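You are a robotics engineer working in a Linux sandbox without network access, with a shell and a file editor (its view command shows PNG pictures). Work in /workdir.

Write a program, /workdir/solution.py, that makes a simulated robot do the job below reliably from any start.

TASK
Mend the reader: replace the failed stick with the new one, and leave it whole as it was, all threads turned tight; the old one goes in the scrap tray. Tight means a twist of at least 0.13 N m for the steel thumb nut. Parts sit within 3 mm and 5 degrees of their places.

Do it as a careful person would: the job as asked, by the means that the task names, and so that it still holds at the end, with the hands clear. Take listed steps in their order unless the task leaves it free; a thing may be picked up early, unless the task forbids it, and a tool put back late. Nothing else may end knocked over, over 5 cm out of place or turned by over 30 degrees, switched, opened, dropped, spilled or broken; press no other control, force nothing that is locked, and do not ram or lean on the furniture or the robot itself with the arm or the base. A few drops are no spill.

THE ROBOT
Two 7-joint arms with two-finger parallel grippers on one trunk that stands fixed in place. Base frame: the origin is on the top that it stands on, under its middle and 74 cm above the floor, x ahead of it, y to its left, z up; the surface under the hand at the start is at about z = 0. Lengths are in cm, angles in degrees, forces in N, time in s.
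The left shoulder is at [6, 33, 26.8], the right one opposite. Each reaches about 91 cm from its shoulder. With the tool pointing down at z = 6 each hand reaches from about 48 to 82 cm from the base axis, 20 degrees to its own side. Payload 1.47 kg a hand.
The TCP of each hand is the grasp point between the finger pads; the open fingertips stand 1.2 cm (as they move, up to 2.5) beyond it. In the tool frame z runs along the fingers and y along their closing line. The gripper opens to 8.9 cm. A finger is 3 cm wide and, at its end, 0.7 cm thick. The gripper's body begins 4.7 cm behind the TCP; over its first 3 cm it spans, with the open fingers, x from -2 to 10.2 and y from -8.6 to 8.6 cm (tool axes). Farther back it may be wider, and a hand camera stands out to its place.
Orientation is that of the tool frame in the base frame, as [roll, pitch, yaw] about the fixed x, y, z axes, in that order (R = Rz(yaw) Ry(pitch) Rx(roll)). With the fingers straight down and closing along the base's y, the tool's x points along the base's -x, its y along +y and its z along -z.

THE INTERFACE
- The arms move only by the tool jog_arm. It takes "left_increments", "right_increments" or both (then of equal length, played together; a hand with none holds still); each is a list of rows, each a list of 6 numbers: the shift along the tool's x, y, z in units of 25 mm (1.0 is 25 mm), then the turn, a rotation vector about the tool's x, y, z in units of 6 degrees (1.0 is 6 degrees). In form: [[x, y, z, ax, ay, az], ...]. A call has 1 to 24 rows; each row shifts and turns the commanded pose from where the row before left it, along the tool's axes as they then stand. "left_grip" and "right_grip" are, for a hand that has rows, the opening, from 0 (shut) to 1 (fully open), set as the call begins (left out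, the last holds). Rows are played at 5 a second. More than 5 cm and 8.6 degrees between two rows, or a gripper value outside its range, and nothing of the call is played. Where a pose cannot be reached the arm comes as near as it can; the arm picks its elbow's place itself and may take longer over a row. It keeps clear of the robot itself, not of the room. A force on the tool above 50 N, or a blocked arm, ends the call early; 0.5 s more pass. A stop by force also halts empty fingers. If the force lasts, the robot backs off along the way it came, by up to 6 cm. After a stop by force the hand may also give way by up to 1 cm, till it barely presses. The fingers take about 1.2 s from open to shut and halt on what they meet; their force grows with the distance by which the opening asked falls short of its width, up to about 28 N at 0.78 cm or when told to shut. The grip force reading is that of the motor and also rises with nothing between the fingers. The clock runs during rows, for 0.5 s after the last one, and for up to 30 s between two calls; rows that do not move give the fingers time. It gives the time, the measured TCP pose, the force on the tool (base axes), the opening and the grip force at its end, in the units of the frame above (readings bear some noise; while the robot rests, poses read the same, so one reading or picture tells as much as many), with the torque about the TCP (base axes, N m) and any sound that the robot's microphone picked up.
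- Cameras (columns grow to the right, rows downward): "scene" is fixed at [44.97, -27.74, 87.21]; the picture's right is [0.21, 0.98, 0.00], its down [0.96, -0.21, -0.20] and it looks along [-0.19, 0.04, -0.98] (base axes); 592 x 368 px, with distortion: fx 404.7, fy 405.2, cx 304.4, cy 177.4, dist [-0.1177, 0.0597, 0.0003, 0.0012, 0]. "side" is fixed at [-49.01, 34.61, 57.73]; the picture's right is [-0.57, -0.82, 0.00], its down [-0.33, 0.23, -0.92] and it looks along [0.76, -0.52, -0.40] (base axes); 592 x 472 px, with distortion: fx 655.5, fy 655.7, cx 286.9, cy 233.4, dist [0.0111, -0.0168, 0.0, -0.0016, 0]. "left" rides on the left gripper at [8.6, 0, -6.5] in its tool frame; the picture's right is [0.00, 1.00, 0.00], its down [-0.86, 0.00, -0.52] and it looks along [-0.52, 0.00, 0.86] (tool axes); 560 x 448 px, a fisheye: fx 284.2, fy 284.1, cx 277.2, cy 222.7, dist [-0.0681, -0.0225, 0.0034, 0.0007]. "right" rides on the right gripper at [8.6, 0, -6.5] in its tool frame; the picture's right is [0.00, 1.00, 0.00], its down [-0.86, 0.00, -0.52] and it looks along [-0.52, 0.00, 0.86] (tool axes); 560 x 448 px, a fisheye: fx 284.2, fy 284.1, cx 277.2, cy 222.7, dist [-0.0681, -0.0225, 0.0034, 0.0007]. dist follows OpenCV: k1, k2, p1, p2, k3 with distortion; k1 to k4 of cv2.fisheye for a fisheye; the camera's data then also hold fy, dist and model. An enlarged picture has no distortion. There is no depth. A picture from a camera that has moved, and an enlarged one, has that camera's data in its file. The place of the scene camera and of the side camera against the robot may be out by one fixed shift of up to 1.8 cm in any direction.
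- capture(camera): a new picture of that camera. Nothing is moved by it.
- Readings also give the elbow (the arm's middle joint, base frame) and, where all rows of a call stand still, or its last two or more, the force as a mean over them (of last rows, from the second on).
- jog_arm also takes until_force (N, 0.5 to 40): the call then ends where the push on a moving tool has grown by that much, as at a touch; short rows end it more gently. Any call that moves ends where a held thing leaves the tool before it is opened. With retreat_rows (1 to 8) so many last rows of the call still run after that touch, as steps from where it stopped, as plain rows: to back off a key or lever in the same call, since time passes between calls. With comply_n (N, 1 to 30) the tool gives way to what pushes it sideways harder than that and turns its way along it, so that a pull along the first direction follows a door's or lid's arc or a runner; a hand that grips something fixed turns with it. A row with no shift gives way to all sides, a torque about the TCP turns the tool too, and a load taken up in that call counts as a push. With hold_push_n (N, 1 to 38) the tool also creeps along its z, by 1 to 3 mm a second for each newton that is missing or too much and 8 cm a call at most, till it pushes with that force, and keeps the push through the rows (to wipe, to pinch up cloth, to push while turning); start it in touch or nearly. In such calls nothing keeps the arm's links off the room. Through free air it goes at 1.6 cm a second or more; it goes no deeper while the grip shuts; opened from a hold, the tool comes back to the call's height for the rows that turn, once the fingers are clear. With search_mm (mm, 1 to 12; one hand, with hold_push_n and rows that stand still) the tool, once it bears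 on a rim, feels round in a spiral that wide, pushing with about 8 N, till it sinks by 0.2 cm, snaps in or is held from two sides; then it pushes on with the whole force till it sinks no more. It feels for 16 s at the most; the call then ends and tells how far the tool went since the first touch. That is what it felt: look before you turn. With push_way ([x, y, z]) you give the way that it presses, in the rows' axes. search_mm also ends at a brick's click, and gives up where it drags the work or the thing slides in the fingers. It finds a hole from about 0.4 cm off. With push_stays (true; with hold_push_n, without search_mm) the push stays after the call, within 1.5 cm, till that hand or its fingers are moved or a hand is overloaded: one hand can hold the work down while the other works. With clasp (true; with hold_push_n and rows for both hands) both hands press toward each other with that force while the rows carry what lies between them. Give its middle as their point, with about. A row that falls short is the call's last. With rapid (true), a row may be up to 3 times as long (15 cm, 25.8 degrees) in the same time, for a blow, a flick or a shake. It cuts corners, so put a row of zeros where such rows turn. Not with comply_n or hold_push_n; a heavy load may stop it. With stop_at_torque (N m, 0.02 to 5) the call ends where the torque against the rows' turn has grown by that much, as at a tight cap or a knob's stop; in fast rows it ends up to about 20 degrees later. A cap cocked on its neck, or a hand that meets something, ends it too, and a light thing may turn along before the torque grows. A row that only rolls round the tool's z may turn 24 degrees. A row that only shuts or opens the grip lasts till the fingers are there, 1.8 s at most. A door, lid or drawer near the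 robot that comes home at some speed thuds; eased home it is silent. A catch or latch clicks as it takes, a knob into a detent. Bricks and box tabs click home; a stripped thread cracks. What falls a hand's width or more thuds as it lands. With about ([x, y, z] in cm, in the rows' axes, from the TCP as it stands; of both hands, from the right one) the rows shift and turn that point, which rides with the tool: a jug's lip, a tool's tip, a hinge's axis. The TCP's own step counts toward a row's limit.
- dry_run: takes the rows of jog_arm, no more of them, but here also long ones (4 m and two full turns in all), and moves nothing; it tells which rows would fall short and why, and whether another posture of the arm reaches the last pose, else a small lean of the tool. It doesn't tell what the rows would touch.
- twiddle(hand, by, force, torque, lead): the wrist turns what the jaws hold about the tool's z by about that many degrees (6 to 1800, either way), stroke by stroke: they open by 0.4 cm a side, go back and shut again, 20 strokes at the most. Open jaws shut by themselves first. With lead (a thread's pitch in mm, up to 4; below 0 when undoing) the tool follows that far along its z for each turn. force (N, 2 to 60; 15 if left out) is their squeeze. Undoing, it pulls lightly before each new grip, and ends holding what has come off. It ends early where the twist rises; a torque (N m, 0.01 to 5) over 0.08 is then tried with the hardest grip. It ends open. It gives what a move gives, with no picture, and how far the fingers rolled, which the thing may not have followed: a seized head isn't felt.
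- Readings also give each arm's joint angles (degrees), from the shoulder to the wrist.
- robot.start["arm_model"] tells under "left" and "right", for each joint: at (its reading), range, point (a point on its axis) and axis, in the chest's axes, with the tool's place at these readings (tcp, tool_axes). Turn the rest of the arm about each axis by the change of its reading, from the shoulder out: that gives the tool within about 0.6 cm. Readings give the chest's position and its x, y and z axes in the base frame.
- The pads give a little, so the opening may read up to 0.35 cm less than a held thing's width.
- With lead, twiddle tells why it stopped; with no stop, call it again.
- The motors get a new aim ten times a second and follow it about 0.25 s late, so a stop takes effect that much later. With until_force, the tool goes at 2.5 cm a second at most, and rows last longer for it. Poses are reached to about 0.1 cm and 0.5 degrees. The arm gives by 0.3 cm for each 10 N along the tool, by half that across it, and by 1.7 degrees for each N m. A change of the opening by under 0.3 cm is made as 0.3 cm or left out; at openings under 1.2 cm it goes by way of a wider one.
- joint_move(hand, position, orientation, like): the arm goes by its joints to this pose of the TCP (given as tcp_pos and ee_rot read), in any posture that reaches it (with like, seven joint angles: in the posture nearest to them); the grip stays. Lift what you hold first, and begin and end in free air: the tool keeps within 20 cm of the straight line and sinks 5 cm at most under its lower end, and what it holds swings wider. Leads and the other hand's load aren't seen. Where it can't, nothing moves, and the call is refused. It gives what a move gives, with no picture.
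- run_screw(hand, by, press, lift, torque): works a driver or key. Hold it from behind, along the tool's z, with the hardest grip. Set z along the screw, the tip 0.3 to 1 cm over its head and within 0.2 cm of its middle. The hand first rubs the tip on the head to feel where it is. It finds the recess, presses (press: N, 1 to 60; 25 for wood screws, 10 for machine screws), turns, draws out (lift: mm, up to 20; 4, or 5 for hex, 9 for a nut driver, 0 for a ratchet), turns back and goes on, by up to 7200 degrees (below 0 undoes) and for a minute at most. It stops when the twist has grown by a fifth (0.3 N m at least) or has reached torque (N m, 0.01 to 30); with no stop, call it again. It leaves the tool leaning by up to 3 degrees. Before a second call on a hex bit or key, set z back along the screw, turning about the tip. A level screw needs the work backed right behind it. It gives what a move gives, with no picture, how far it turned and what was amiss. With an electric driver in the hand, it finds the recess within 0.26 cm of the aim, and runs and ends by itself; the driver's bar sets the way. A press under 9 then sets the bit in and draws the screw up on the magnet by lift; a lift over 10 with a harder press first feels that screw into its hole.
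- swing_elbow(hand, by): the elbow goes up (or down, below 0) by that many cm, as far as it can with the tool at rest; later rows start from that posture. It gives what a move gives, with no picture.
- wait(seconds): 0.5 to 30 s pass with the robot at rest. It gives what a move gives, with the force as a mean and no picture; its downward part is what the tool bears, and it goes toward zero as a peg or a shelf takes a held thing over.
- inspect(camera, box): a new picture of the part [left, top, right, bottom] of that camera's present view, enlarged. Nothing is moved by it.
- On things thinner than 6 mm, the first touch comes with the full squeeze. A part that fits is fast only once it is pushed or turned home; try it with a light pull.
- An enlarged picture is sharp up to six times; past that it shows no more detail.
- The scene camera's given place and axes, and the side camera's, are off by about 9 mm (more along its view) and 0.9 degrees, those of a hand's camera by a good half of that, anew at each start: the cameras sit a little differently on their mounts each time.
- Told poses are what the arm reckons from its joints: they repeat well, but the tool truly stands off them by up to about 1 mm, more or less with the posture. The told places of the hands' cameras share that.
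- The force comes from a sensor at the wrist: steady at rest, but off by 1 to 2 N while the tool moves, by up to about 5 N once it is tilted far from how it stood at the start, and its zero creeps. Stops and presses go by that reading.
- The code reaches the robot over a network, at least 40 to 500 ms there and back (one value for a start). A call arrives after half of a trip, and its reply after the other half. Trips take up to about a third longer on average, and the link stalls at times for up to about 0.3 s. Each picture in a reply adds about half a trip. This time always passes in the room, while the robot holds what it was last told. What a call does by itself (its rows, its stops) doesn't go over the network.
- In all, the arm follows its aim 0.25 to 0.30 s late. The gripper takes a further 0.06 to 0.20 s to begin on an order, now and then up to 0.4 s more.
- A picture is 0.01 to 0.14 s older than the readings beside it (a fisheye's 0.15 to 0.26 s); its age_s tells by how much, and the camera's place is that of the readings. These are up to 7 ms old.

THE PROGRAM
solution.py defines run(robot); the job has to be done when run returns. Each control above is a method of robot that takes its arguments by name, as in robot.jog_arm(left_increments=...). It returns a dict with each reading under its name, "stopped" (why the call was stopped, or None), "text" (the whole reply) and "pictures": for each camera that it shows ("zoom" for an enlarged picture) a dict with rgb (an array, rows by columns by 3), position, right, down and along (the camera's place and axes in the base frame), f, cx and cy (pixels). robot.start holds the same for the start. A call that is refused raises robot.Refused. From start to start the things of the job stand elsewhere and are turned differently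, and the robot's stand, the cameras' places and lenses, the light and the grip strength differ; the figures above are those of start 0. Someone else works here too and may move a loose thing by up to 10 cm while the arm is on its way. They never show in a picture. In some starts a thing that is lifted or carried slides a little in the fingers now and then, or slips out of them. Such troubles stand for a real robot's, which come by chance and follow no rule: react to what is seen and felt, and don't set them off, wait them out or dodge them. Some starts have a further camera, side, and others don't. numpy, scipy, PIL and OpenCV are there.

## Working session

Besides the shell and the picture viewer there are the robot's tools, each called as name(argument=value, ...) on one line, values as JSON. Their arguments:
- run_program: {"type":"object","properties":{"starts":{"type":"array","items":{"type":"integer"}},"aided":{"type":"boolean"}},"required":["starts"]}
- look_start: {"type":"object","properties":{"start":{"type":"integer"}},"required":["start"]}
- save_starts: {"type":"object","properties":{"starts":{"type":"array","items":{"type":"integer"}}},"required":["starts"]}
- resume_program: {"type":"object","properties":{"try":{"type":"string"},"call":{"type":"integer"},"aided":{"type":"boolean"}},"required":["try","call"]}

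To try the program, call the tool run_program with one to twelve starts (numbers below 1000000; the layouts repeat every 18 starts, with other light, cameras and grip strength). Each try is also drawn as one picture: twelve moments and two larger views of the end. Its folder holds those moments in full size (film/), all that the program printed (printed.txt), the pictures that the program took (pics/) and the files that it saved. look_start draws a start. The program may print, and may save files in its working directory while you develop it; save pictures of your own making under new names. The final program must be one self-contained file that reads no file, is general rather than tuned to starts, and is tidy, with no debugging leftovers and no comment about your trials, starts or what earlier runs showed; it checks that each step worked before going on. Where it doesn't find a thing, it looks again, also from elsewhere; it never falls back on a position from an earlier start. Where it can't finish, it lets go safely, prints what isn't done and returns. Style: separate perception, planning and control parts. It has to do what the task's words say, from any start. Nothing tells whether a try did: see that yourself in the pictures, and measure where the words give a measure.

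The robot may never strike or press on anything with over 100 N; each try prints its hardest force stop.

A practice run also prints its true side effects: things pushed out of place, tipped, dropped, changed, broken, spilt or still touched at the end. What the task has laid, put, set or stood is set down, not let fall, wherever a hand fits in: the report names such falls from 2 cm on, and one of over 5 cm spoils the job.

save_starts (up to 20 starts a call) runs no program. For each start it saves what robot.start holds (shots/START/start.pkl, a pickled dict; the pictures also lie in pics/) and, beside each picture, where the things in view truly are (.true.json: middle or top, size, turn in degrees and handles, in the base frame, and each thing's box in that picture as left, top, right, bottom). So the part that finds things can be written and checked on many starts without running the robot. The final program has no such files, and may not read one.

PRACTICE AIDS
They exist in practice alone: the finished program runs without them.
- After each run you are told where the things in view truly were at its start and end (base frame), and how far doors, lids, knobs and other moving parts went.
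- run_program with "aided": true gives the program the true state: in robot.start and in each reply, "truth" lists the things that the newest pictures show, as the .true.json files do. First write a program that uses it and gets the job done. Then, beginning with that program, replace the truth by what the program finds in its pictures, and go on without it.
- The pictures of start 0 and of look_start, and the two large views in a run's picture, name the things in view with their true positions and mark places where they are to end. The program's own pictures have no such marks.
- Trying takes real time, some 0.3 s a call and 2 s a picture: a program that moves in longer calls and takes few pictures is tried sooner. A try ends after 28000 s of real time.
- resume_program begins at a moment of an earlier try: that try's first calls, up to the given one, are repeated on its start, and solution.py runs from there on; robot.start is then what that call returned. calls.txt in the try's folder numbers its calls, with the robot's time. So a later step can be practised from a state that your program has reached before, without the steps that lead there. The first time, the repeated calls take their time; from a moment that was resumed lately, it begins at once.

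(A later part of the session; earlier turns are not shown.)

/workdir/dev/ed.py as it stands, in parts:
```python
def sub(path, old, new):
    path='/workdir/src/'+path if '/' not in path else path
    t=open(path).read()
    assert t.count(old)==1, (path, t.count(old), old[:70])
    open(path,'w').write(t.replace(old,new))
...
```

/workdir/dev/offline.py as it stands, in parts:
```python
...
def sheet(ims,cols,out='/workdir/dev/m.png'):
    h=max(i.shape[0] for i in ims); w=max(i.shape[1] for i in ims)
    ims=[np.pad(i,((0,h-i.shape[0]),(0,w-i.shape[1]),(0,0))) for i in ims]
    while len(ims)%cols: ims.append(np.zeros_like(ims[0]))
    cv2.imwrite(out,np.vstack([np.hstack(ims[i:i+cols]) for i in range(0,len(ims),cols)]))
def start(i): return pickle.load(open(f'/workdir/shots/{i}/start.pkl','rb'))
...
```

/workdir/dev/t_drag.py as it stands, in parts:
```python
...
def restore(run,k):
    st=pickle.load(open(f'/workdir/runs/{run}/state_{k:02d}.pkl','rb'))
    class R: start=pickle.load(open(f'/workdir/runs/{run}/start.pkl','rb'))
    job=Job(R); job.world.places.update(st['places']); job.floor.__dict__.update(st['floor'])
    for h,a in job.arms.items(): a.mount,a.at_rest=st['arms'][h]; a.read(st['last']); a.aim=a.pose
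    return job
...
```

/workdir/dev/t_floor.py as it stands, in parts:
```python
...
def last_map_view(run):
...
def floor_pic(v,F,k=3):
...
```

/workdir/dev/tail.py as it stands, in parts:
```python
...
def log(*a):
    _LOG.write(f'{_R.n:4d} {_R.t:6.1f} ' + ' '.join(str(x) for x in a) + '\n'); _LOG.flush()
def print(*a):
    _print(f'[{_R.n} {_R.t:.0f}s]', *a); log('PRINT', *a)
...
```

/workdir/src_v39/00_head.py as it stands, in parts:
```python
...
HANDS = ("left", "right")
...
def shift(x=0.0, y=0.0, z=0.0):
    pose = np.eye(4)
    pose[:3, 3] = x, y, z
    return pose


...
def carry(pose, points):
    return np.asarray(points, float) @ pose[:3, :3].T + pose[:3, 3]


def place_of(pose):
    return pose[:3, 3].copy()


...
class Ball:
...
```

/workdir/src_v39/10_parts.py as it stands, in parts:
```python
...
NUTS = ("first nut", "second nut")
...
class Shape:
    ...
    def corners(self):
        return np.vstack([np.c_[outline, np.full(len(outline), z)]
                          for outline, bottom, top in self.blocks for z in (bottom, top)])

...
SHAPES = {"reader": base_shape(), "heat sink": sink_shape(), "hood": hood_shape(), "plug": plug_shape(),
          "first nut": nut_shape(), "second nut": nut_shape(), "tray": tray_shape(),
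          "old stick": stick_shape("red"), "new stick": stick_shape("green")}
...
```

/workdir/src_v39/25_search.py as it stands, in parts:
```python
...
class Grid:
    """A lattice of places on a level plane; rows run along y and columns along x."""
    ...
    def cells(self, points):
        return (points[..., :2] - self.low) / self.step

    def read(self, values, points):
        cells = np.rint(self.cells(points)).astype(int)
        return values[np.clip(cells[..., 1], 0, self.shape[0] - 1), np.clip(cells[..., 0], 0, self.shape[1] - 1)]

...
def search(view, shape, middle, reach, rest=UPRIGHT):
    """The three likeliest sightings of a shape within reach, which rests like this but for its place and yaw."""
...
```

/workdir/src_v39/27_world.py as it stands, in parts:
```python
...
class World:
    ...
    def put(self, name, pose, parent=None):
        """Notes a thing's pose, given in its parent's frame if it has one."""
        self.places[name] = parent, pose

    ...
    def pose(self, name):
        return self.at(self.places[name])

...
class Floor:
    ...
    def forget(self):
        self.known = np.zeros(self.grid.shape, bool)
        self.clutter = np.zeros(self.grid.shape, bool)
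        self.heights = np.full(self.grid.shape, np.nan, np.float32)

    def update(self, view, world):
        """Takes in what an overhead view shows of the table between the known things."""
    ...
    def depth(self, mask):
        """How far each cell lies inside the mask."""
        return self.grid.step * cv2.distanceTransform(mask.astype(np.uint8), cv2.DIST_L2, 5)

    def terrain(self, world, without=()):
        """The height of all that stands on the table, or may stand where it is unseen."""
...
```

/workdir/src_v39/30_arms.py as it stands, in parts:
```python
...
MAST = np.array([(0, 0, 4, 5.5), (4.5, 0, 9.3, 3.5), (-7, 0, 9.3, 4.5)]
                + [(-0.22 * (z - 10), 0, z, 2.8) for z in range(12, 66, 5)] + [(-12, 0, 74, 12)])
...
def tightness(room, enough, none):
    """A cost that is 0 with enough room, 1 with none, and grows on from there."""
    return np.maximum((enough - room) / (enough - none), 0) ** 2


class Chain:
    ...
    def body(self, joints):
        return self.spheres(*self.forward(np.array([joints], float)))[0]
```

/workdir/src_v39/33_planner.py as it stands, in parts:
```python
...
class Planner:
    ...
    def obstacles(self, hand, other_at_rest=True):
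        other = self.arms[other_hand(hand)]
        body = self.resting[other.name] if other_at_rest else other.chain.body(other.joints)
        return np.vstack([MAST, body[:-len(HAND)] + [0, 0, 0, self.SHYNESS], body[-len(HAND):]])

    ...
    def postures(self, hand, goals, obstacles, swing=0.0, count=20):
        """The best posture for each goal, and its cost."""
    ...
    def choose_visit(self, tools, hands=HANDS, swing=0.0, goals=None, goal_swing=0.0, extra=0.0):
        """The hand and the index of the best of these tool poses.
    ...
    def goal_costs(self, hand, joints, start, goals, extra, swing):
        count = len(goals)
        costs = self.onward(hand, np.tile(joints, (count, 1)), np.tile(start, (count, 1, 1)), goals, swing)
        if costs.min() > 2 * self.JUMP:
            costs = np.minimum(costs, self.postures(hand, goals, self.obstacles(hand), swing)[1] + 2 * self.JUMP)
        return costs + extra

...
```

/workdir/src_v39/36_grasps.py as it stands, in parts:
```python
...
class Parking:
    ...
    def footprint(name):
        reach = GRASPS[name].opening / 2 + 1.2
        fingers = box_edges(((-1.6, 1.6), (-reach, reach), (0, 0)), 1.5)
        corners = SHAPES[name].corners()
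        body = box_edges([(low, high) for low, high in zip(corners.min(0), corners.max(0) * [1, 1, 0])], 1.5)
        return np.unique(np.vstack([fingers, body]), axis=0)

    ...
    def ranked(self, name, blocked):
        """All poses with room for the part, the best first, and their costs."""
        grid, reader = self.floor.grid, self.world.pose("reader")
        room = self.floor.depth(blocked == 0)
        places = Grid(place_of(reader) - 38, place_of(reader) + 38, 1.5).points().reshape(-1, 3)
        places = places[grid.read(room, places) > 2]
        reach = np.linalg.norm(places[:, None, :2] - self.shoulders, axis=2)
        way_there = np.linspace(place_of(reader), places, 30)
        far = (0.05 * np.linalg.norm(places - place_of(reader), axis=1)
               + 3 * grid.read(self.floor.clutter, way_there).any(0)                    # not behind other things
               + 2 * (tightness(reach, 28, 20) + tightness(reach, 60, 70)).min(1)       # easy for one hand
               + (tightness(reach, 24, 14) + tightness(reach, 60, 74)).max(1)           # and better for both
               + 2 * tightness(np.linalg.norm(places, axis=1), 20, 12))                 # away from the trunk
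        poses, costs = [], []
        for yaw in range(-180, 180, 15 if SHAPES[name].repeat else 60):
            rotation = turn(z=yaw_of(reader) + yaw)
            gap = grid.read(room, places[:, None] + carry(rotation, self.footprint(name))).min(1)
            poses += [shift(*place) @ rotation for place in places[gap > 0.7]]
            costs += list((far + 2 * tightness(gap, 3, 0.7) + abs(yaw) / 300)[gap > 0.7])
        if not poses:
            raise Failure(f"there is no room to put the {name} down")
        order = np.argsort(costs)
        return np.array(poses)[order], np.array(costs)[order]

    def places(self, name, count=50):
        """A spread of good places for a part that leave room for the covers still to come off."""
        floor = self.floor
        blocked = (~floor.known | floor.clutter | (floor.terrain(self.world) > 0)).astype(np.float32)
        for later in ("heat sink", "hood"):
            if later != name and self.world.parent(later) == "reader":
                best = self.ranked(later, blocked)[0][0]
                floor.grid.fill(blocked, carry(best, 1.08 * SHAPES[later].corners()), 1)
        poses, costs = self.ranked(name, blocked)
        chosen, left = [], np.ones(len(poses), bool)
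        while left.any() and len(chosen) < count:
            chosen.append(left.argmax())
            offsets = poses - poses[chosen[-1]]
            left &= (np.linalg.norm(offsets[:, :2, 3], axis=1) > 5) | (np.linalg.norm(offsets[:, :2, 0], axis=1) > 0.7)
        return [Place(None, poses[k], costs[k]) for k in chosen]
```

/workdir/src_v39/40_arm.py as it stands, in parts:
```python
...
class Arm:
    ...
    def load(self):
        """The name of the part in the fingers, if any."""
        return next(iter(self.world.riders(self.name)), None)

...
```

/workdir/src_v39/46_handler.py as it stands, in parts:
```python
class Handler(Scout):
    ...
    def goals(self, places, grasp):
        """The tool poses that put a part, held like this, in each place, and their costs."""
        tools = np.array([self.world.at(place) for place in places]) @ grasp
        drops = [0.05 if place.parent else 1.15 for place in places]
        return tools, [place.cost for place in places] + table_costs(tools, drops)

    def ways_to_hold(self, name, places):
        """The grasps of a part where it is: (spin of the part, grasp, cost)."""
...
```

```bash
cd /workdir; cat /tmp/fl.py; cat dev/t_drag.py | head -40; cat dev/views.py; cat dev/tail.py
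```

```text
exec(open('/workdir/dev/t_floor.py').read().split("if __name__")[0])
ims=[]
for run in sys.argv[1:]:
    v,W,st=last_map_view(run); F=Floor(); F.__dict__.update(st['floor']); known=F.known.copy(); F.forget()
    stt=pickle.load(open(f'/workdir/runs/{run}/start.pkl','rb'))
    ch={h:Chain(stt['arm_model'][h],stt['chest position']) for h in HANDS}
    sph=np.vstack([MAST[:-1]]+[ch[h].body(st['last'][h+'_joint angles']) for h in HANDS]); v.screens=[Ball(b[:3],b[3]+1.5) for b in sph]
    F.update(v,W); 
    im=floor_pic(v,F,2)
    m=cv2.resize((F.terrain(W)>11.4).astype(np.uint8),None,fx=2,fy=2,interpolation=cv2.INTER_NEAREST); im[m>0]=im[m>0]//2+np.array([0,60,0],np.uint8)
    class A: pass
    arms={h:type('a',(),{'chain':ch[h]}) for h in HANDS}
    for p in Parking(arms,W,F).places('first nut',12): mark(im,F,place_of(p.offset),k=2)
    ims.append(im.transpose(1,0,2)[20:400, 90:690].copy())
sheet(ims,2)
exec(open('/workdir/dev/views.py').read())
for f in sorted(glob.glob('/workdir/src/[45]*.py')): exec(compile(open(f).read(),f,'exec'))
def restore(run,k):
    st=pickle.load(open(f'/workdir/runs/{run}/state_{k:02d}.pkl','rb'))
    class R: start=pickle.load(open(f'/workdir/runs/{run}/start.pkl','rb'))
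    job=Job(R); job.world.places.update(st['places']); job.floor.__dict__.update(st['floor'])
    for h,a in job.arms.items(): a.mount,a.at_rest=st['arms'][h]; a.read(st['last']); a.aim=a.pose
    return job
if __name__=='__main__':
    for run,k,name,pose in (('037_start36',12,'new stick',None),('037_start63',9,'plug',flat(18.7,-8.65,0,52)@aslant('plug',90))):
        job=restore(run,k)
        if pose is not None: job.world.put(name,pose); job.fallen[name]=[]
        def fake(arm,goal,then=None,swing=0): 
            print(arm.name,place_of(then),'lean',180-lean_of(then),job.planner.postures(arm.name,[then],job.planner.obstacles(arm.name))); raise SystemExit
        job.travel=fake; job.use=lambda h:job.arms[h]
        for a in job.arms.values(): a.grip=lambda o:None
        s,c=job.parking.drags(name); print([(tuple(place_of(x)[:2].round(0).tolist()),round(float(y),1)) for x,y in zip(s,c)])
        t=time.time()
        try: job.drag(name)
        except SystemExit: print(time.time()-t)
exec(open('/workdir/dev/offline.py').read())
def load(path):
    d=pickle.load(open(path,'rb')); pic=dict(d['lens']); pic['rgb']=cv2.imdecode(d['png'],1)
    v=View(pic,d['pose'],[Solid(*s) for s in d['screens']],d['tool']); W=World(); W.places.update(d['places'])
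    return d,v,W


# ---------------------------------------------------------------- DEV TAIL (not in the final build)
import os, pickle, json, time, traceback
np.set_printoptions(precision=2, suppress=True, linewidth=200)
_LOG = None; _R = None; _print = print
TRUE = {"reader": "reader base", "hood": "fan hood", "heat sink": "heat sink", "plug": "retaining plug", "old stick": "failed stick",
        "new stick": "new stick", "tray": "scrap tray", "first nut": "steel thumb nut", "second nut": "steel thumb nut"}
MIDDLE = {"reader": (0, 0, 1.95), "hood": (0, 0, 1.2), "heat sink": (0, 0, .85), "plug": (0, 0, .22), "old stick": (-.28, 0, .4),
          "new stick": (-.28, 0, .4), "tray": (0, 0, 1.1), "first nut": (0, 0, .55), "second nut": (0, 0, .55)}
def log(*a):
    _LOG.write(f'{_R.n:4d} {_R.t:6.1f} ' + ' '.join(str(x) for x in a) + '\n'); _LOG.flush()
def print(*a):
    _print(f'[{_R.n} {_R.t:.0f}s]', *a); log('PRINT', *a)
def vs_truth(name, pose):
    T = [t for t in (_R.truth or []) if t['name'] == TRUE[name] and 'centre' in t]
    if not T: return ''
    c = carry(pose, MIDDLE[name]); t = min(T, key=lambda t: np.linalg.norm(c - t['centre']))
    dy = wrap(2 * (yaw_of(pose) - t['yaw'] + 90 * ('stick' in name))) / 2
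    return f"ERR {c - t['centre']} yaw {dy:.1f} tilt {t['tilt']}"
class Proxy:
    def __init__(s, robot):
        s.robot, s.Refused, s.n, s.t, s.truth, s.last = robot, robot.Refused, 0, robot.start['time_s'], robot.start.get('truth'), dict(robot.start)
        s.start = robot.start
    def __getattr__(s, name):
        def call(**k):
            s.n += 1
            try: r = getattr(s.robot, name)(**k)
            except s.Refused as e:
                log('REFUSED', name, e); raise
            s.t = r.get('time_s', s.t); s.truth = r.get('truth') or s.truth
            s.last.update({a: b for a, b in r.items() if a not in ('pictures', 'truth')})
            hands = [h for h in HANDS if h + '_increments' in k or k.get('hand') == h]
            for h in hands:
                rows = np.array(k.get(h + '_increments', [[0] * 6])) * Arm.ROW_UNITS
                opts = {a: (round(b * 8.9, 2) if a.endswith('grip') else b) for a, b in k.items() if not a.endswith('increments') and a not in ('hand', 'position', 'orientation', 'like', 'push_way')}
                log(' ', name[:5], h[0], len(rows), rows.sum(0), *[f'{a.split("_")[-1]}={b}' for a, b in opts.items()], '->', r[h + '_tcp_pos'], r[h + '_ee_rot'], 'F', r[h + '_force'], 'T', r[h + '_wrist_torque'], 'w', r[h + '_grip_width'],
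                    ('q ' + str(np.round(r[h + '_joint angles']).astype(int)) if np.abs(rows[:, :3]).sum() > 5 or name == 'joint_move' else ''), ('HEARD ' + str(r['heard'])) if r.get('heard') else '', ('STOP ' + r['stopped'][:110]) if r.get('stopped') else '')
            if not hands and name == 'wait': log('  wait', *[(r[h + '_force'], r[h + '_wrist_torque']) for h in HANDS], r.get('heard') or '')
            elif not hands and r.get('heard'): log('  HEARD', r['heard'])
            return r
        return call
def overlay(view, shape, pose, tag, others=()):
    o = Outline(view, shape, pose, 3, others); im = np.ascontiguousarray(view.rgb[:, :, ::-1])
    if len(o.points):
        e, s = o.nearest_edges(np.zeros(len(o.points)), 1.5); tol = max(1., .03 * view.scale(place_of(pose)))
        for p, ee, ss in zip(o.pixels, e, s):
            cv2.circle(im, tuple(int(v) for v in p * 16), 18, (0, 255, 0) if abs(ee) < tol and ss > .35 else (0, 0, 255), -1, cv2.LINE_AA, 4)
    cv2.putText(im, f'{_R.n} {tag}', (3, 16), 0, .55, (0, 255, 255), 2)
    cv2.imwrite(f'o_{_R.n:04d}.jpg', im)
_views = {}
def _keep(view, **k):
    pickle.dump(dict(lens=view.lens, png=cv2.imencode('.png', view.rgb)[1], pose=view.pose, tool=view.tool, truth=_R.truth, places=dict(_JOB.world.places),
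                     screens=[(s.normals, s.offsets) for s in view.screens if isinstance(s, Solid)], **k), open(f'v_{_R.n:04d}.pkl', 'wb'))
_view = Scout.view
def _v(self, arm, points=None):
    v = _views['last'] = _view(self, arm, points); return v
Scout.view = _v
_rate = Scout.rate
def _r(self, arm, name, guess, focus=None):
    rating, pose = _rate(self, arm, name, guess, focus)
    log('RATE', name, arm and arm.name, f'{rating:.2f}', place_of(pose), f'yaw {yaw_of(pose):.1f}', 'moved', between(guess, pose), vs_truth(name, pose))
    overlay(_views['last'], self.world.shape(name), pose, f'{name} {rating:.2f}', self.world.solids(without=[name, *self.world.riders(name)]))
    _keep(_views['last'], kind='rate', name=name, guess=guess, result=pose)
    return Sighting(rating, pose)
Scout.rate = _r
_refit = Scout.refit
def _f(self, arm, name, spans):
    before = self.world.pose(name); ok = _refit(self, arm, name, spans); pose = self.world.pose(name); fit = _views['fit']
    log('REFIT', name, 'on', self.world.parent(name), ok, f'rating {fit.found:.2f}', 'moved', between(before, fit.pose), vs_truth(name, fit.pose))
    overlay(_views['last'], SHAPES[name], fit.pose, f'refit {name} {fit.found:.2f}', self.world.solids(without=[name]))
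    _keep(_views['last'], kind='refit', name=name, guess=before, result=fit.pose, spans=spans)
    return ok
Scout.refit = _f
_fit_fallen = fit_fallen
def fit_fallen(views, shape, guess, others, random):
    t = time.process_time(); rating, pose = _fit_fallen(views, shape, guess, others, random); name = next(n for n, s in FALLEN_SHAPES.items() if s is shape)
    if rating > 0.4 or len(views) > 1: log('FALLEN', name, len(views), f'{rating:.2f}', place_of(pose), f'yaw {yaw_of(pose):.1f} lean {lean_of(pose):.1f}', vs_truth(name, pose))
    if _views.get('best', (0, 0))[0] != _R.n or rating > _views['best'][1]:
        _views['best'] = _R.n, rating
        overlay(views[-1], shape, pose, f'fallen {name} {rating:.2f}', others); _keep(views[-1], kind='fallen', name=name, guess=guess, result=pose)
    return Sighting(rating, pose)
_search_fallen = search_fallen
def search_fallen(view, name, middle, reach, height_at, count):
    r = _search_fallen(view, name, middle, reach, height_at, count)
    if count > 1:
        _keep(view, kind='search', name=name, middle=middle, reach=reach)
        log('SEARCH_FALLEN', name, middle, len(r), [(t['centre'], t['tilt']) for t in _R.truth or [] if t['name'] == TRUE[name] and 'centre' in t])
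    return r
_jog = Arm.jog; _carries = collections.Counter(); _armed = {}
def _j(self, steps, opening=None, **options):
    if self.load and self.load in _armed and len(steps) > 5:
        share = _armed.pop(self.load); k = max(2, int(share * len(steps))); _jog(self, steps[:k]); log('INJECT DROP', self.load, place_of(self.world.pose(self.load)))
        w = GRASPS[self.load].width
        for width in (w + 1.6, w + 1.6, w - 1):
            self.call('jog_arm', **{self.name + '_increments': [[0] * 6], self.name + '_grip': width / 8.9})
        self.track(self.aim, 'the held thing left the tool'); return 'left'
    return _jog(self, steps, opening, **options)
Arm.jog = _j
_carry_to = Handler.carry_to
def _c(self, arm, places, swing=0.0):
    _carries[arm.load] += 1
    for item in str(_CFG.get('drop', '')).split(','):
        f = item.split(':')
        if len(f) == 4 and os.getcwd().endswith('start' + f[0]) and f[1] == arm.load and int(f[2]) == _carries[arm.load]: _armed[arm.load] = float(f[3])
    return _carry_to(self, arm, places, swing)
Handler.carry_to = _c
_best_fit = best_fit
def best_fit(*a, **k):
    r = _best_fit(*a, **k); _views['fit'] = Fit(r[1], 0, r[0]); return r
_fit_mount = fit_mount
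def fit_mount(views, shape, poses, mount):
    r = _fit_mount(views, shape, poses, mount)
    log('MOUNT', len(views), between(mount, r[0]), f'miss {r[2]:.2f}', place_of(r[1]), yaw_of(r[1]).round(2), vs_truth('reader', r[1])); return r
def _trace(cls, name, show=lambda a, r: ''):
    f = getattr(cls, name)
    def g(self, *a, **k):
        t = time.process_time()
        try: r = f(self, *a, **k)
        except Failure as e:
            log('FAIL in', name, e); raise
        log(name.upper(), show(a, r), f'cpu {time.process_time() - t:.1f}'); return r
    setattr(cls, name, g)
_trace(Planner, 'route', lambda a, r: (a[0], place_of(a[1]), f'top {max(p[2, 3] for p in r[0]):.1f} cost {r[1]:.1f}'))
_trace(Planner, 'approach', lambda a, r: (r[1].round(), f'{r[2]:.1f}'))
_trace(Planner, 'choose_visit', lambda a, r: r); _trace(Planner, 'choose_pair', lambda a, r: r)
for _n in ('come_down', 'close_on', 'set_down', 'thread_on', 'slide_on', 'confirm', 'move_part'): _trace(Handler, _n, lambda a, r: r)
_trace(Job, 'start_nut', lambda a, r: (r, round(_JOB.height_over(*a), 2), [(t['centre'], t['tilt']) for t in _R.truth or [] if t['name'] == 'steel thumb nut']))
_trace(Handler, 'drag', lambda a, r: a)
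for _n in ('run_down', 'join_in', 'press_plug', 'plug_holds'): _trace(Job, _n, lambda a, r: r)
_trace(Mover, 'travel', lambda a, r: r or 'BLOCKED')
for _n in ('find', 'discover', 'find_fallen'): _trace(Scout, _n, lambda a, r: a[-1])
_trace(Scout, 'locate', lambda a, r: r or 'MOVED')
for _n in ('urge', 'bear'): _trace(Arm, _n, lambda a, r: (r, [(h, x.push) for h, x in _JOB.arms.items() if not x.at_rest]))
def _floor_png(job):
    f = job.floor; im = np.zeros((*f.grid.shape, 3), np.uint8); im[f.known] = 90; im[f.clutter] = (0, 0, 200)
    im[..., 1] = np.maximum(im[..., 1], np.clip(f.terrain(job.world) * 25, 0, 255)); cv2.imwrite('floor.png', im.transpose(1, 0, 2))
def _state(job):
    return dict(places=dict(job.world.places), floor={k: getattr(job.floor, k) for k in ('known', 'clutter', 'heights')}, n=_R.n, t=_R.t, last=dict(_R.last), aims={h: a.aim for h, a in job.arms.items()},
                arms={h: (a.mount, a.at_rest) for h, a in job.arms.items()}, extra={k: v for k, v in job.__dict__.items() if k not in ('world', 'floor', 'arms', 'planner', 'parking', 'overhead', 'robot', 'fallen')})
_Job = Job
class Job(_Job):
    def __init__(self, robot):
        global _JOB
        _JOB = self; super().__init__(robot); self.first_step = 0
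        if _STATE:
            self.world.places.update(_STATE['places']); self.floor.__dict__.update(_STATE['floor']); self.__dict__.update(_STATE['extra'])
            for h, a in self.arms.items():
                a.mount, a.at_rest = _STATE['arms'][h]; a.camera.doubt = self.overhead.doubt = 0; a.read(_STATE['last']); a.aim = _STATE.get('aims', {}).get(h, a.pose)
            self.first_step = _CFG['step']
    def steps(self):
        def wrapped(i, label, step):
            def go():
                os.path.exists(f'state_{i:02d}.pkl') or pickle.dump(_state(self), open(f'state_{i:02d}.pkl', 'wb')); log('=====', i, label); _print(f'== {i} [{_R.n} {_R.t:.0f}s] {label}')
                if i >= _CFG.get('stop', 99): raise SystemExit
                if i == _CFG.get('probe_step', self.first_step) and _CFG.get('probe') and os.getcwd().endswith(str(_CFG.get('probe_start', ''))):
                    exec(open(_CFG['probe']).read(), dict(globals(), job=self, robot=_R))
                step(); _floor_png(self)
            return go
        return [(label, wrapped(i, label, step)) for i, (label, step) in enumerate(super().steps())][self.first_step:]
    def let_go(self):
        log(traceback.format_exc())
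        if not _CFG.get('no_let_go'): super().let_go()
_run = run
def run(robot):
    global _LOG, _R, _STATE, _CFG
    _CFG = CONFIG; _LOG = open('log.txt', 'w'); _R = Proxy(robot); _STATE = None
    if robot.start['time_s'] > 0:
        d = '/workdir/runs/' + _CFG['run']; _R.start = pickle.load(open(d + '/start.pkl', 'rb')); _STATE = pickle.load(open(f"{d}/state_{_CFG['step']:02d}.pkl", 'rb')); _R.n = _STATE['n']; _R.last = dict(_STATE['last'])
        assert abs(_STATE['t'] - robot.start['time_s']) < 12, (_STATE['t'], robot.start['time_s'])
    pickle.dump(dict(_R.start), open('start.pkl', 'wb')); t = time.time()
    try: _run(_R)
    except SystemExit: pass
    except Exception: log(traceback.format_exc()); _print(traceback.format_exc()[-1500:])
    _print(f'END calls {_R.n} sim {_R.t:.0f} real {time.time() - t:.0f} cpu {time.process_time():.0f}')
```

```bash
cd /workdir; python3 /tmp/fl.py 039_start117 039_start108 039_start123 039_start110 2>&1 | tail -3; ls runs | tail -30
```

```text
037_start64
037_start67
037_start69
037_start70
038_start72
038_start73
038_start74
038_start76
038_start85
038_start90
039_start108
039_start110
039_start113
039_start114
039_start116
039_start117
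039_start119
039_start121
039_start122
039_start123
039_start124
039_start125
040_start110
041_start110
042_start110
043_start110
044_start110
045_start110
046_start110
047_start110
```

View /workdir/dev/m.png

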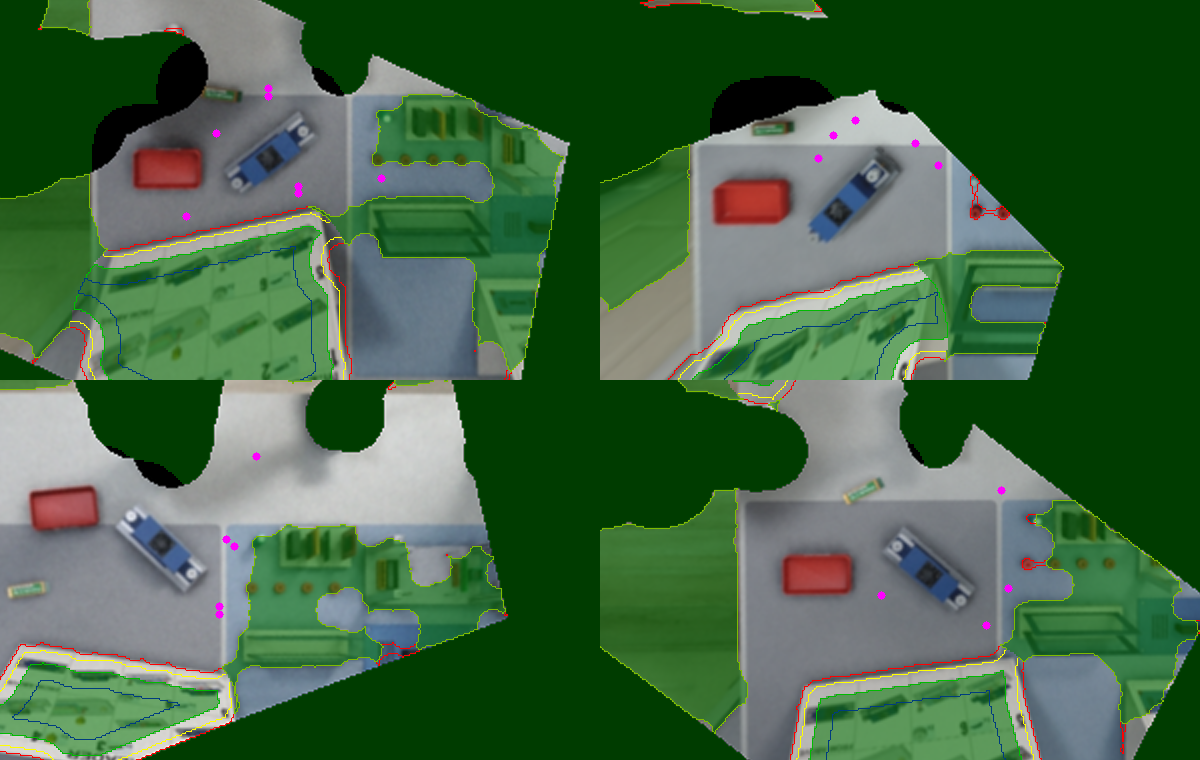

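```bash
cd /workdir; cat > /tmp/e1.py <<'EOF'
exec(open('/workdir/dev/ed.py').read())
sub('src/36_grasps.py', '''        blocked = (~floor.known | floor.clutter | (floor.terrain(self.world) > 0)).astype(np.float32)
''', '''        blocked = (~floor.known | floor.clutter | (floor.terrain(self.world) > 0)).astype(np.float32)
        blocked[:, floor.grid.xs < 0] = blocked[[0, -1]] = blocked[:, -1] = 1     # the table may end behind the trunk
''')
EOF
python3 /tmp/e1.py; cat dev/ed.py; cat > dev/t_park.py <<'EOF'
__name__='x'; exec(open('/workdir/dev/t_drag.py').read())
import os
for run in sorted(os.listdir('/workdir/runs')):
    if run[:3] in ('035','036','037','038','039') and os.path.exists(f'/workdir/runs/{run}/state_05.pkl'):
        try:
            job=restore(run,5)
        except Exception as e: print(run,'restore',e); continue
        out=[]
        for name in ('hood','heat sink'):
            try:
                P=job.parking.places(name)
                p=P[0]; job.world.put(name,p.offset); out.append(f'{name} n={len(P)} {place_of(p.offset)[:2].round(0)} c={p.cost:.1f}')
            except Failure as e: out.append(f'{name} NONE')
        print(run,int(run.split('start')[1])%18,*out)
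EOF
python3 dev/t_park.py
```

```text
def sub(path, old, new):
    path='/workdir/src/'+path if '/' not in path else path
    t=open(path).read()
    assert t.count(old)==1, (path, t.count(old), old[:70])
    open(path,'w').write(t.replace(old,new))
def between(path, start, end, new):
    path='/workdir/src/'+path if '/' not in path else path
    t=open(path).read()
    assert t.count(start)==1, (path, t.count(start), start[:70])
    a=t.index(start); b=len(t) if end is None else t.index(end,a+1)
    open(path,'w').write(t[:a]+new+t[b:])
037_start36 0 hood n=18 [ 18. -19.] c=1.4 heat sink n=26 [37. -4.] c=0.9
037_start38 2 hood n=31 [ 44. -16.] c=1.3 heat sink n=34 [20.  7.] c=0.7
037_start39 3 hood n=50 [ 48. -18.] c=2.0 heat sink n=42 [ 37. -11.] c=1.3
037_start40 4 hood n=50 [ 33. -25.] c=1.9 heat sink n=50 [18.  6.] c=0.7
037_start41 5 hood n=11 [14.  9.] c=2.5 heat sink n=29 [35. -4.] c=0.7
037_start60 6 hood n=19 [ 27. -28.] c=2.5 heat sink n=20 [33.  7.] c=0.8
037_start63 9 hood NONE heat sink NONE
037_start64 10 hood n=50 [44.  5.] c=1.2 heat sink n=50 [35.  4.] c=0.8
037_start67 13 hood n=47 [15. -7.] c=1.8 heat sink n=37 [37. -4.] c=1.0
037_start69 15 hood n=50 [ 40. -37.] c=2.5 heat sink n=50 [ 16. -16.] c=1.4
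037_start70 16 hood n=50 [12. 15.] c=1.7 heat sink n=50 [23.  6.] c=0.7
039_start108 0 hood n=14 [ 44. -33.] c=3.4 heat sink n=17 [35. -4.] c=0.8
039_start113 5 hood n=29 [15. 15.] c=1.3 heat sink n=27 [34. -4.] c=0.7
039_start114 6 hood n=16 [ 27. -28.] c=2.3 heat sink n=18 [33.  7.] c=0.8
039_start116 8 hood n=18 [44. -3.] c=1.4 heat sink n=23 [32. -0.] c=0.7
039_start117 9 hood n=25 [52. 14.] c=5.2 heat sink n=6 [25.  2.] c=2.2
039_start119 11 hood n=50 [13. 14.] c=1.4 heat sink n=50 [37. -1.] c=0.7
039_start121 13 hood n=28 [37. -1.] c=1.9 heat sink n=35 [15. -7.] c=1.8
039_start122 14 hood n=39 [42. -8.] c=0.8 heat sink n=50 [18.  6.] c=0.7
039_start123 15 hood n=44 [ 42. -34.] c=2.5 heat sink n=50 [ 16. -16.] c=1.5
039_start124 16 hood n=45 [14. 11.] c=2.0 heat sink n=50 [23.  4.] c=0.7
039_start125 17 hood n=50 [18.  9.] c=1.3 heat sink n=50 [ 35. -25.] c=1.3
```

```bash
cd /workdir; cat > /tmp/e1.py <<'EOF'
exec(open('/workdir/dev/ed.py').read())
sub('src/36_grasps.py', '''        blocked = (~floor.known | floor.clutter | (floor.terrain(self.world) > 0)).astype(np.float32)
''', '''        blocked = (floor.clutter | (floor.terrain(self.world) > 0)).astype(np.float32)
''')
sub('src/36_grasps.py', '''        room = self.floor.depth(blocked == 0)
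        places = Grid(''', '''        room, seen_room = self.floor.depth(blocked == 0), self.floor.depth((blocked == 0) & self.floor.known)
        places = Grid(''')
sub('src/36_grasps.py', '''            gap = grid.read(room, places[:, None] + carry(rotation, self.footprint(name))).min(1)
            poses += [shift(*place) @ rotation for place in places[gap > 0.7]]
            costs += list((far + 2 * tightness(gap, 3, 0.7) + abs(yaw) / 300)[gap > 0.7])
''', '''            footprints = places[:, None] + carry(rotation, self.footprint(name))
            fits, gap = grid.read(room, footprints).min(1) > 0.7, grid.read(seen_room, footprints).min(1)
            poses += [shift(*place) @ rotation for place in places[fits]]
            costs += list((far + 2 * tightness(gap, 3, 0.7) + abs(yaw) / 300)[fits])
''')
EOF
python3 /tmp/e1.py; cat > dev/t_park.py <<'EOF'
__name__='x'; exec(open('/workdir/dev/t_drag.py').read())
import os
exec(open('/workdir/dev/t_floor.py').read().split("if __name__")[0].split('\n',1)[1])
ims=[]
for run in sys.argv[1:]:
    job=restore(run,1); out=[]
    v,W,st=last_map_view(run); F=job.floor; F.forget(); stt=pickle.load(open(f'/workdir/runs/{run}/start.pkl','rb'))
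    sph=np.vstack([MAST[:-1]]+[job.arms[h].chain.body(st['last'][h+'_joint angles']) for h in HANDS]); v.screens=[Ball(b[:3],b[3]+1.5) for b in sph]
    F.update(v,W); im=floor_pic(v,F,2)
    for name in (*NUTS,'hood','heat sink'):
        try:
            P=job.parking.places(name); opts=job.ways_to_hold(name,P); W=job.world
            hand,i=job.planner.choose_visit([W.pose(name)@s@g for s,g,_ in opts],goals=lambda k:job.goals(P,opts[k][1]),extra=np.array([c for *_,c in opts]))
            tool=W.pose(name)@opts[i][1]; q=job.planner.postures(hand,[tool],job.planner.obstacles(hand))[0][0]
            c=job.planner.goal_costs(hand,q,tool,*job.goals(P,opts[i][1]),0); p=P[c.argmin()]
            W.put(name,p.offset); out.append(f'| {name} n={len(P)} {place_of(p.offset)[:2].round(0)} c={c.min():.1f}')
            pts=F.grid.cells(carry(p.offset,SHAPES[name].corners()))*2; cv2.polylines(im,[cv2.convexHull(pts.astype(np.int32))],True,(255,0,255),2)
        except Failure as e: out.append(f'{name} NONE {e}')
    print(run,int(run.split('start')[1])%18,*out)
    ims.append(im.transpose(1,0,2)[20:400, 90:690].copy())
sheet(ims,2)
EOF
head -30 dev/t_floor.py; ls runs | awk -F start '{ if ($2%18==9 || $2%18==0) print }' | tail -12
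```

```text
exec(open('/workdir/dev/views.py').read())
import json, os
# usage: t_floor.py RUN...  -> picture of floor map beside the rectified scene
def last_map_view(run):
    st=pickle.load(open(f'/workdir/runs/{run}/state_01.pkl','rb'))
    fs=sorted(glob.glob(f'/workdir/runs/{run}/pics/*_scene.png'))
    calls=[l for l in open(f'/workdir/runs/{run}/calls.txt') if 'capture' in l and int(l.split()[0])<=st['n']]
    # the last scene capture of the survey
    order=[f for f in sorted(glob.glob(f'/workdir/runs/{run}/pics/*.png')) if not f.endswith('zoom.png') and not os.path.basename(f).startswith('000')]
    f=order[len(calls)-1]; pic=json.load(open(f[:-4]+'.json')); pic['rgb']=cv2.imread(f)[:,:,::-1]
    start=pickle.load(open(f'/workdir/runs/{run}/start.pkl','rb'))['pictures']['scene']
    lens=dict(start); lens['rgb']=pic['rgb']
    W=World(); W.places.update(st['places'])
    return View(lens,st['extra']['overhead_pose']),W,st
def floor_pic(v,F,k=3):
    col,shown=F.grid.picture(v,0.); im=(col*shown[...,None]).astype(np.uint8)[:,:,::-1].copy()
    im=cv2.resize(im,None,fx=k,fy=k,interpolation=cv2.INTER_CUBIC)
    m=cv2.resize(F.clutter.astype(np.uint8),None,fx=k,fy=k,interpolation=cv2.INTER_NEAREST)
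    cv2.drawContours(im,cv2.findContours(m,cv2.RETR_LIST,cv2.CHAIN_APPROX_NONE)[0],-1,(0,0,255),1)
    for h,c in ((5.6,(0,255,255)),(11.6,(0,255,0)),(20,(255,0,0))):
        m=cv2.resize((F.heights>h).astype(np.uint8),None,fx=k,fy=k,interpolation=cv2.INTER_NEAREST)
        cv2.drawContours(im,cv2.findContours(m,cv2.RETR_LIST,cv2.CHAIN_APPROX_NONE)[0],-1,c,1)
    return im
def mark(im,F,p,c=(255,0,255),k=3): cv2.circle(im,tuple(int(x) for x in (F.grid.cells(np.array(p,float))+.5)*k),4,c,-1)
if __name__=='__main__':
  ims=[]
  for run in sys.argv[1:]:
    v,W,st=last_map_view(run); F=Floor(); F.__dict__.update(st['floor']); im=floor_pic(v,F)
    for k in (2,3,5,6,7):
        try: s=pickle.load(open(f'/workdir/runs/{run}/state_{k:02d}.pkl','rb'))
002_start0
033_start27
034_start45
035_start0
036_start0
037_start36
037_start63
038_start72
038_start90
039_start108
039_start117
```

```bash
cd /workdir; python3 dev/t_park.py 037_start63 039_start117 039_start108 037_start36 2>&1 | tail
```

```text
037_start63 9 | first nut n=50 [ 34. -25.] c=1.9 | second nut n=50 [ 35. -31.] c=2.8 | hood n=10 [ 11. -13.] c=4.4 | heat sink n=9 [25.  2.] c=2.0
039_start117 9 | first nut n=50 [ 34. -24.] c=2.8 | second nut n=50 [ 35. -30.] c=3.6 | hood n=31 [ 11. -13.] c=4.8 | heat sink n=30 [52. 14.] c=5.9
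039_start108 0 | first nut n=50 [ 44. -30.] c=2.0 | second nut n=50 [ 44. -18.] c=2.9 | hood n=24 [ 20. -21.] c=3.0 | heat sink n=34 [32. -3.] c=1.4
037_start36 0 | first nut n=50 [ 45. -27.] c=2.0 | second nut n=50 [ 45. -18.] c=2.0 | hood n=29 [ 18. -19.] c=1.7 | heat sink n=40 [34. -3.] c=0.8
```

View /workdir/dev/m.png

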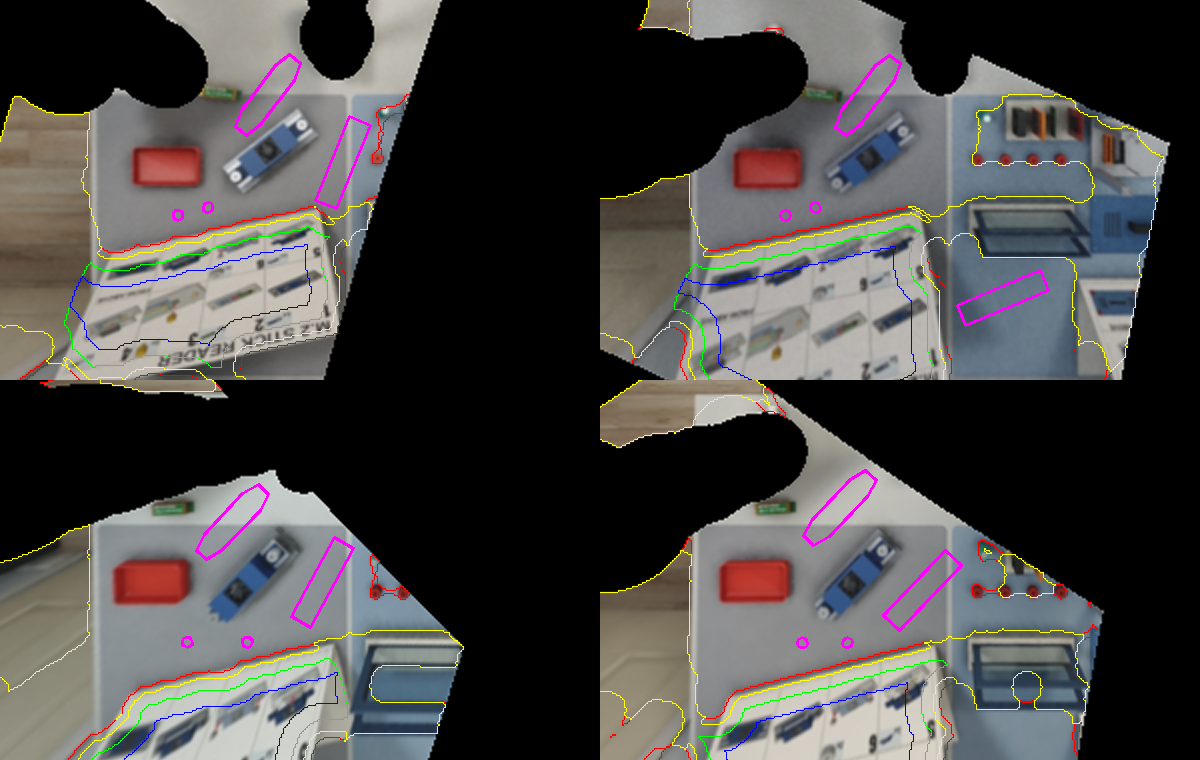

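```bash
cd /workdir; python3 - <<'EOF'
import glob,re,collections
c=collections.Counter()
for f in sorted(glob.glob('runs/03[5-9]_*/log.txt')):
    L=open(f).read().split('\n')
    for i,l in enumerate(L):
        if 'SET_DOWN' in l:
            j=i-1
            while 'jog_a' not in L[j]: j-=1
            t='STOP' in L[j]; c[t,l.split()[3]]+=1
            if not t: print(f,L[j][:230])
print(c)
EOF
grep -n "" runs/039_start123/log.txt | grep -i -E "bump|stop " | tail -8 | cut -c1-260
```

```text
runs/037_start67/log.txt  197  377.4   jog_a r 5 [-0.21 -0.01  0.33  0.    0.44  0.05] force=3.5 -> [50.85, 10.07, 3.09] [-179.8, -23.0, -138.4] F [0.4, 0.3, -0.4] T [-0.04, 0.06, 0.0] w 2.11   
Counter({(True, 'True'): 136, (True, 'False'): 3, (False, 'True'): 1})
1411: 852 1935.4   jog_a r 23 [  0.19   0.22   5.99  -2.53   0.76 -89.5 ] -> [71.08, -29.7, 21.25] [-179.6, -0.7, -78.7] F [-1.2, -0.2, 3.4] T [0.06, -0.12, 0.02] w 0.11 q [-10  40  21  66 -15  77  89]  STOP stopped in row 15 (right hand): the force on the too
1416: 853 1938.8   jog_a r 24 [   0.34   -0.43    2.27    0.36   -1.13 -123.69] -> [70.79, -30.77, 24.01] [-177.3, -2.2, -33.5] F [-0.4, 0.0, -1.1] T [0.0, -0.04, -0.01] w 0.16 q [-16  36  28  69 -16  75  44]  STOP stopped in row 12 (right hand): the force on 
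1764:1089 2395.7   jog_a r 23 [ 4.08  4.87 21.71  0.   -0.   90.2 ] -> [71.53, -34.49, 25.09] [176.5, -3.8, 41.6] F [-3.4, -0.9, -4.6] T [0.01, -0.23, -0.03] w 2.51 q [  4  34  -8  68   5  73 -45]  STOP stopped in row 14 (right hand): the force on the tool pas
1769:1090 2398.3   jog_a r 24 [ 1.56  0.26  5.66 -1.57 -5.73 80.18] -> [71.32, -33.21, 25.61] [173.7, -6.1, 31.7] F [-0.8, -0.2, -0.3] T [0.04, -0.03, -0.01] w 2.51 q [  8  30 -10  74   3  68 -33]  STOP stopped in row 8 (right hand): the force on the tool pass
2206:1359 3024.9   jog_a r 15 [ -9.19  -3.76  25.99  -0.16  -0.18 -45.  ] -> [74.28, -36.98, 23.39] [-178.6, 0.1, -138.0] F [-4.7, 0.1, 1.5] T [0.04, -0.27, -0.11] w 6.29 q [ 16  59 -55  40  44  94 121]  STOP stopped in row 13 (right hand): the force on the to
2211:1360 3027.3   jog_a r 23 [ -1.01  -0.29   7.39  -1.48  -1.04 -92.99] -> [73.91, -38.15, 23.38] [-175.8, 2.2, -126.3] F [-10.0, 0.3, 4.4] T [0.12, -0.63, -0.19] w 6.64 q [ 22  53 -56  55  42  84 105]  STOP stopped in row 7 (right hand): the force on the to
2216:1361 3030.6   jog_a r 14 [-11.87  16.76   7.01  -4.03   2.52   8.61] -> [69.52, -21.66, 17.41] [-178.9, 0.0, -133.5] F [-3.6, -1.6, -2.9] T [0.17, -0.49, -0.03] w 7.4 q [ 45  52 -59  72  42  78 123]  STOP stopped in row 12 (right hand): the force on the t
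2288:1414 3182.3   jog_a r 17 [  5.81  -0.71  23.84   0.1    0.04 -45.1 ] -> [69.08, -53.48, 19.41] [-179.9, 0.1, 0.1] F [-3.1, 0.2, 0.6] T [0.05, -0.14, -0.04] w 6.45 q [ -9  43 -15  61  11  77 -23]  STOP stopped in row 17 (right hand): the force on the tool 
```

```bash
cd /workdir; python3 - <<'EOF'
import glob,re,collections
for f in sorted(glob.glob('runs/03[79]_*/log.txt')):
    L=open(f).read().split('\n'); load=False; step=0; out=[]; tops=[]
    for i,l in enumerate(L):
        if '=====' in l: step=int(l.split('=====')[1].split()[0])
        if 'CLOSE_ON True' in l and step in (2,4,5,6,8,9,11,12,14,15,16,17,19): load=True
        if 'CONFIRM' in l or 'PRINT Trouble' in l or 'FIND_FALLEN' in l: load=False
        if load and ' joint ' in l: out.append(step)
        m=re.search(r'ROUTE.*top ([\d.]+)',l)
        if load and m and float(m.group(1))>16: tops.append((step,round(float(m.group(1)))))
    print(f.split('/')[1],out,sorted(set(tops)))
EOF
```

```text
037_start36 [8] [(8, 34)]
037_start37 [] []
037_start38 [8] [(8, 34), (8, 42)]
037_start39 [8] [(8, 34), (15, 19)]
037_start40 [8] [(8, 34)]
037_start41 [8] [(8, 34)]
037_start60 [8] [(8, 34)]
037_start63 [8] [(8, 34)]
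037_start64 [8] [(8, 34)]
037_start67 [2, 2, 2, 8] [(2, 34), (8, 34), (9, 19), (17, 22)]
037_start69 [8, 15, 15, 15, 15, 15, 15, 15, 17] [(2, 34), (5, 20), (8, 34), (15, 19), (15, 32), (15, 33), (15, 34), (17, 34)]
037_start70 [8] [(8, 34)]
039_start108 [8] [(8, 34)]
039_start110 [4, 4] [(4, 34)]
039_start113 [8] [(8, 34), (16, 16)]
039_start114 [8] [(8, 34)]
039_start116 [8] [(8, 34), (16, 18)]
039_start117 [5] [(5, 16), (5, 34)]
039_start119 [8] [(8, 34)]
039_start121 [8] [(8, 34)]
039_start122 [8] [(8, 34), (19, 34)]
039_start123 [8, 15, 15, 15, 15, 15, 15, 15, 15, 16, 16, 16, 16, 16, 16, 16] [(2, 34), (8, 34), (15, 19), (15, 25), (15, 34), (16, 18), (16, 28), (16, 30), (16, 34), (16, 42)]
039_start124 [8] [(8, 34)]
039_start125 [8, 9] [(8, 34), (9, 34)]
```

```bash
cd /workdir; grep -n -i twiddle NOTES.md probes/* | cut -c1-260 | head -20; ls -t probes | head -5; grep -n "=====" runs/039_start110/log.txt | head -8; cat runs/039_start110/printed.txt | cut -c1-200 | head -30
```

```text
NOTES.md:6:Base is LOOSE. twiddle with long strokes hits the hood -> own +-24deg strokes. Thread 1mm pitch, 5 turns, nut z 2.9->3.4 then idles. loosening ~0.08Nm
p110.py
1:   0    0.0 ===== 0 find the reader, the new stick and the tray
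121:  62  124.1 ===== 1 undo the first nut
240: 172  310.7 ===== 2 put the first nut aside
270: 188  336.2 ===== 3 undo the second nut
469: 379  656.0 ===== 3 undo the second nut
632: 535  905.5 ===== 4 put the second nut aside
1288: 859 1643.7 ===== 4 put the second nut aside
2047:1214 2589.2 ===== 4 put the second nut aside
== 0 [0 0s] find the reader, the new stick and the tray
== 1 [62 124s] undo the first nut
== 2 [172 311s] put the first nut aside
== 3 [188 336s] undo the second nut
[377 651s] Trouble: the second nut does not come off its thread; beginning the step again.
== 3 [379 656s] undo the second nut
== 4 [535 906s] put the second nut aside
[573 966s] Trouble: the second nut could not be picked up; trying another way.
[582 980s] Trouble: the second nut slipped out of the fingers; looking for it.
[605 1032s] Trouble: the second nut is not where it fell; looking for it.
[633 1100s] Trouble: the second nut is not where it fell; looking for it.
[660 1166s] Trouble: the second nut is not where it fell; looking for it.
[708 1291s] Trouble: the second nut could not be picked up; trying another way.
[711 1296s] Trouble: the second nut is not where it fell; looking for it.
[737 1358s] Trouble: the second nut is not where it fell; looking for it.
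[772 1440s] Trouble: the second nut is not where it fell; looking for it.
[819 1554s] Trouble: the second nut could not be picked up; trying another way.
[822 1560s] Trouble: the second nut is not where it fell; looking for it.
[845 1618s] Trouble: the second nut is not where it fell; looking for it.
[857 1637s] Trouble: the second nut does not go into its place; beginning the step again.
== 4 [859 1644s] put the second nut aside
[886 1728s] Trouble: the second nut is not where it fell; looking for it.
[909 1785s] Trouble: the second nut is not where it fell; looking for it.
[943 1866s] Trouble: the second nut is not where it fell; looking for it.
[983 1960s] Trouble: the second nut slipped out of the fingers; looking for it.
[1010 2028s] Trouble: the second nut is not where it fell; looking for it.
[1044 2117s] Trouble: the second nut is not where it fell; looking for it.
[1077 2204s] Trouble: the second nut is not where it fell; looking for it.
[1111 2299s] Trouble: the second nut is not where it fell; looking for it.
[1137 2373s] Trouble: the second nut is not where it fell; looking for it.
```

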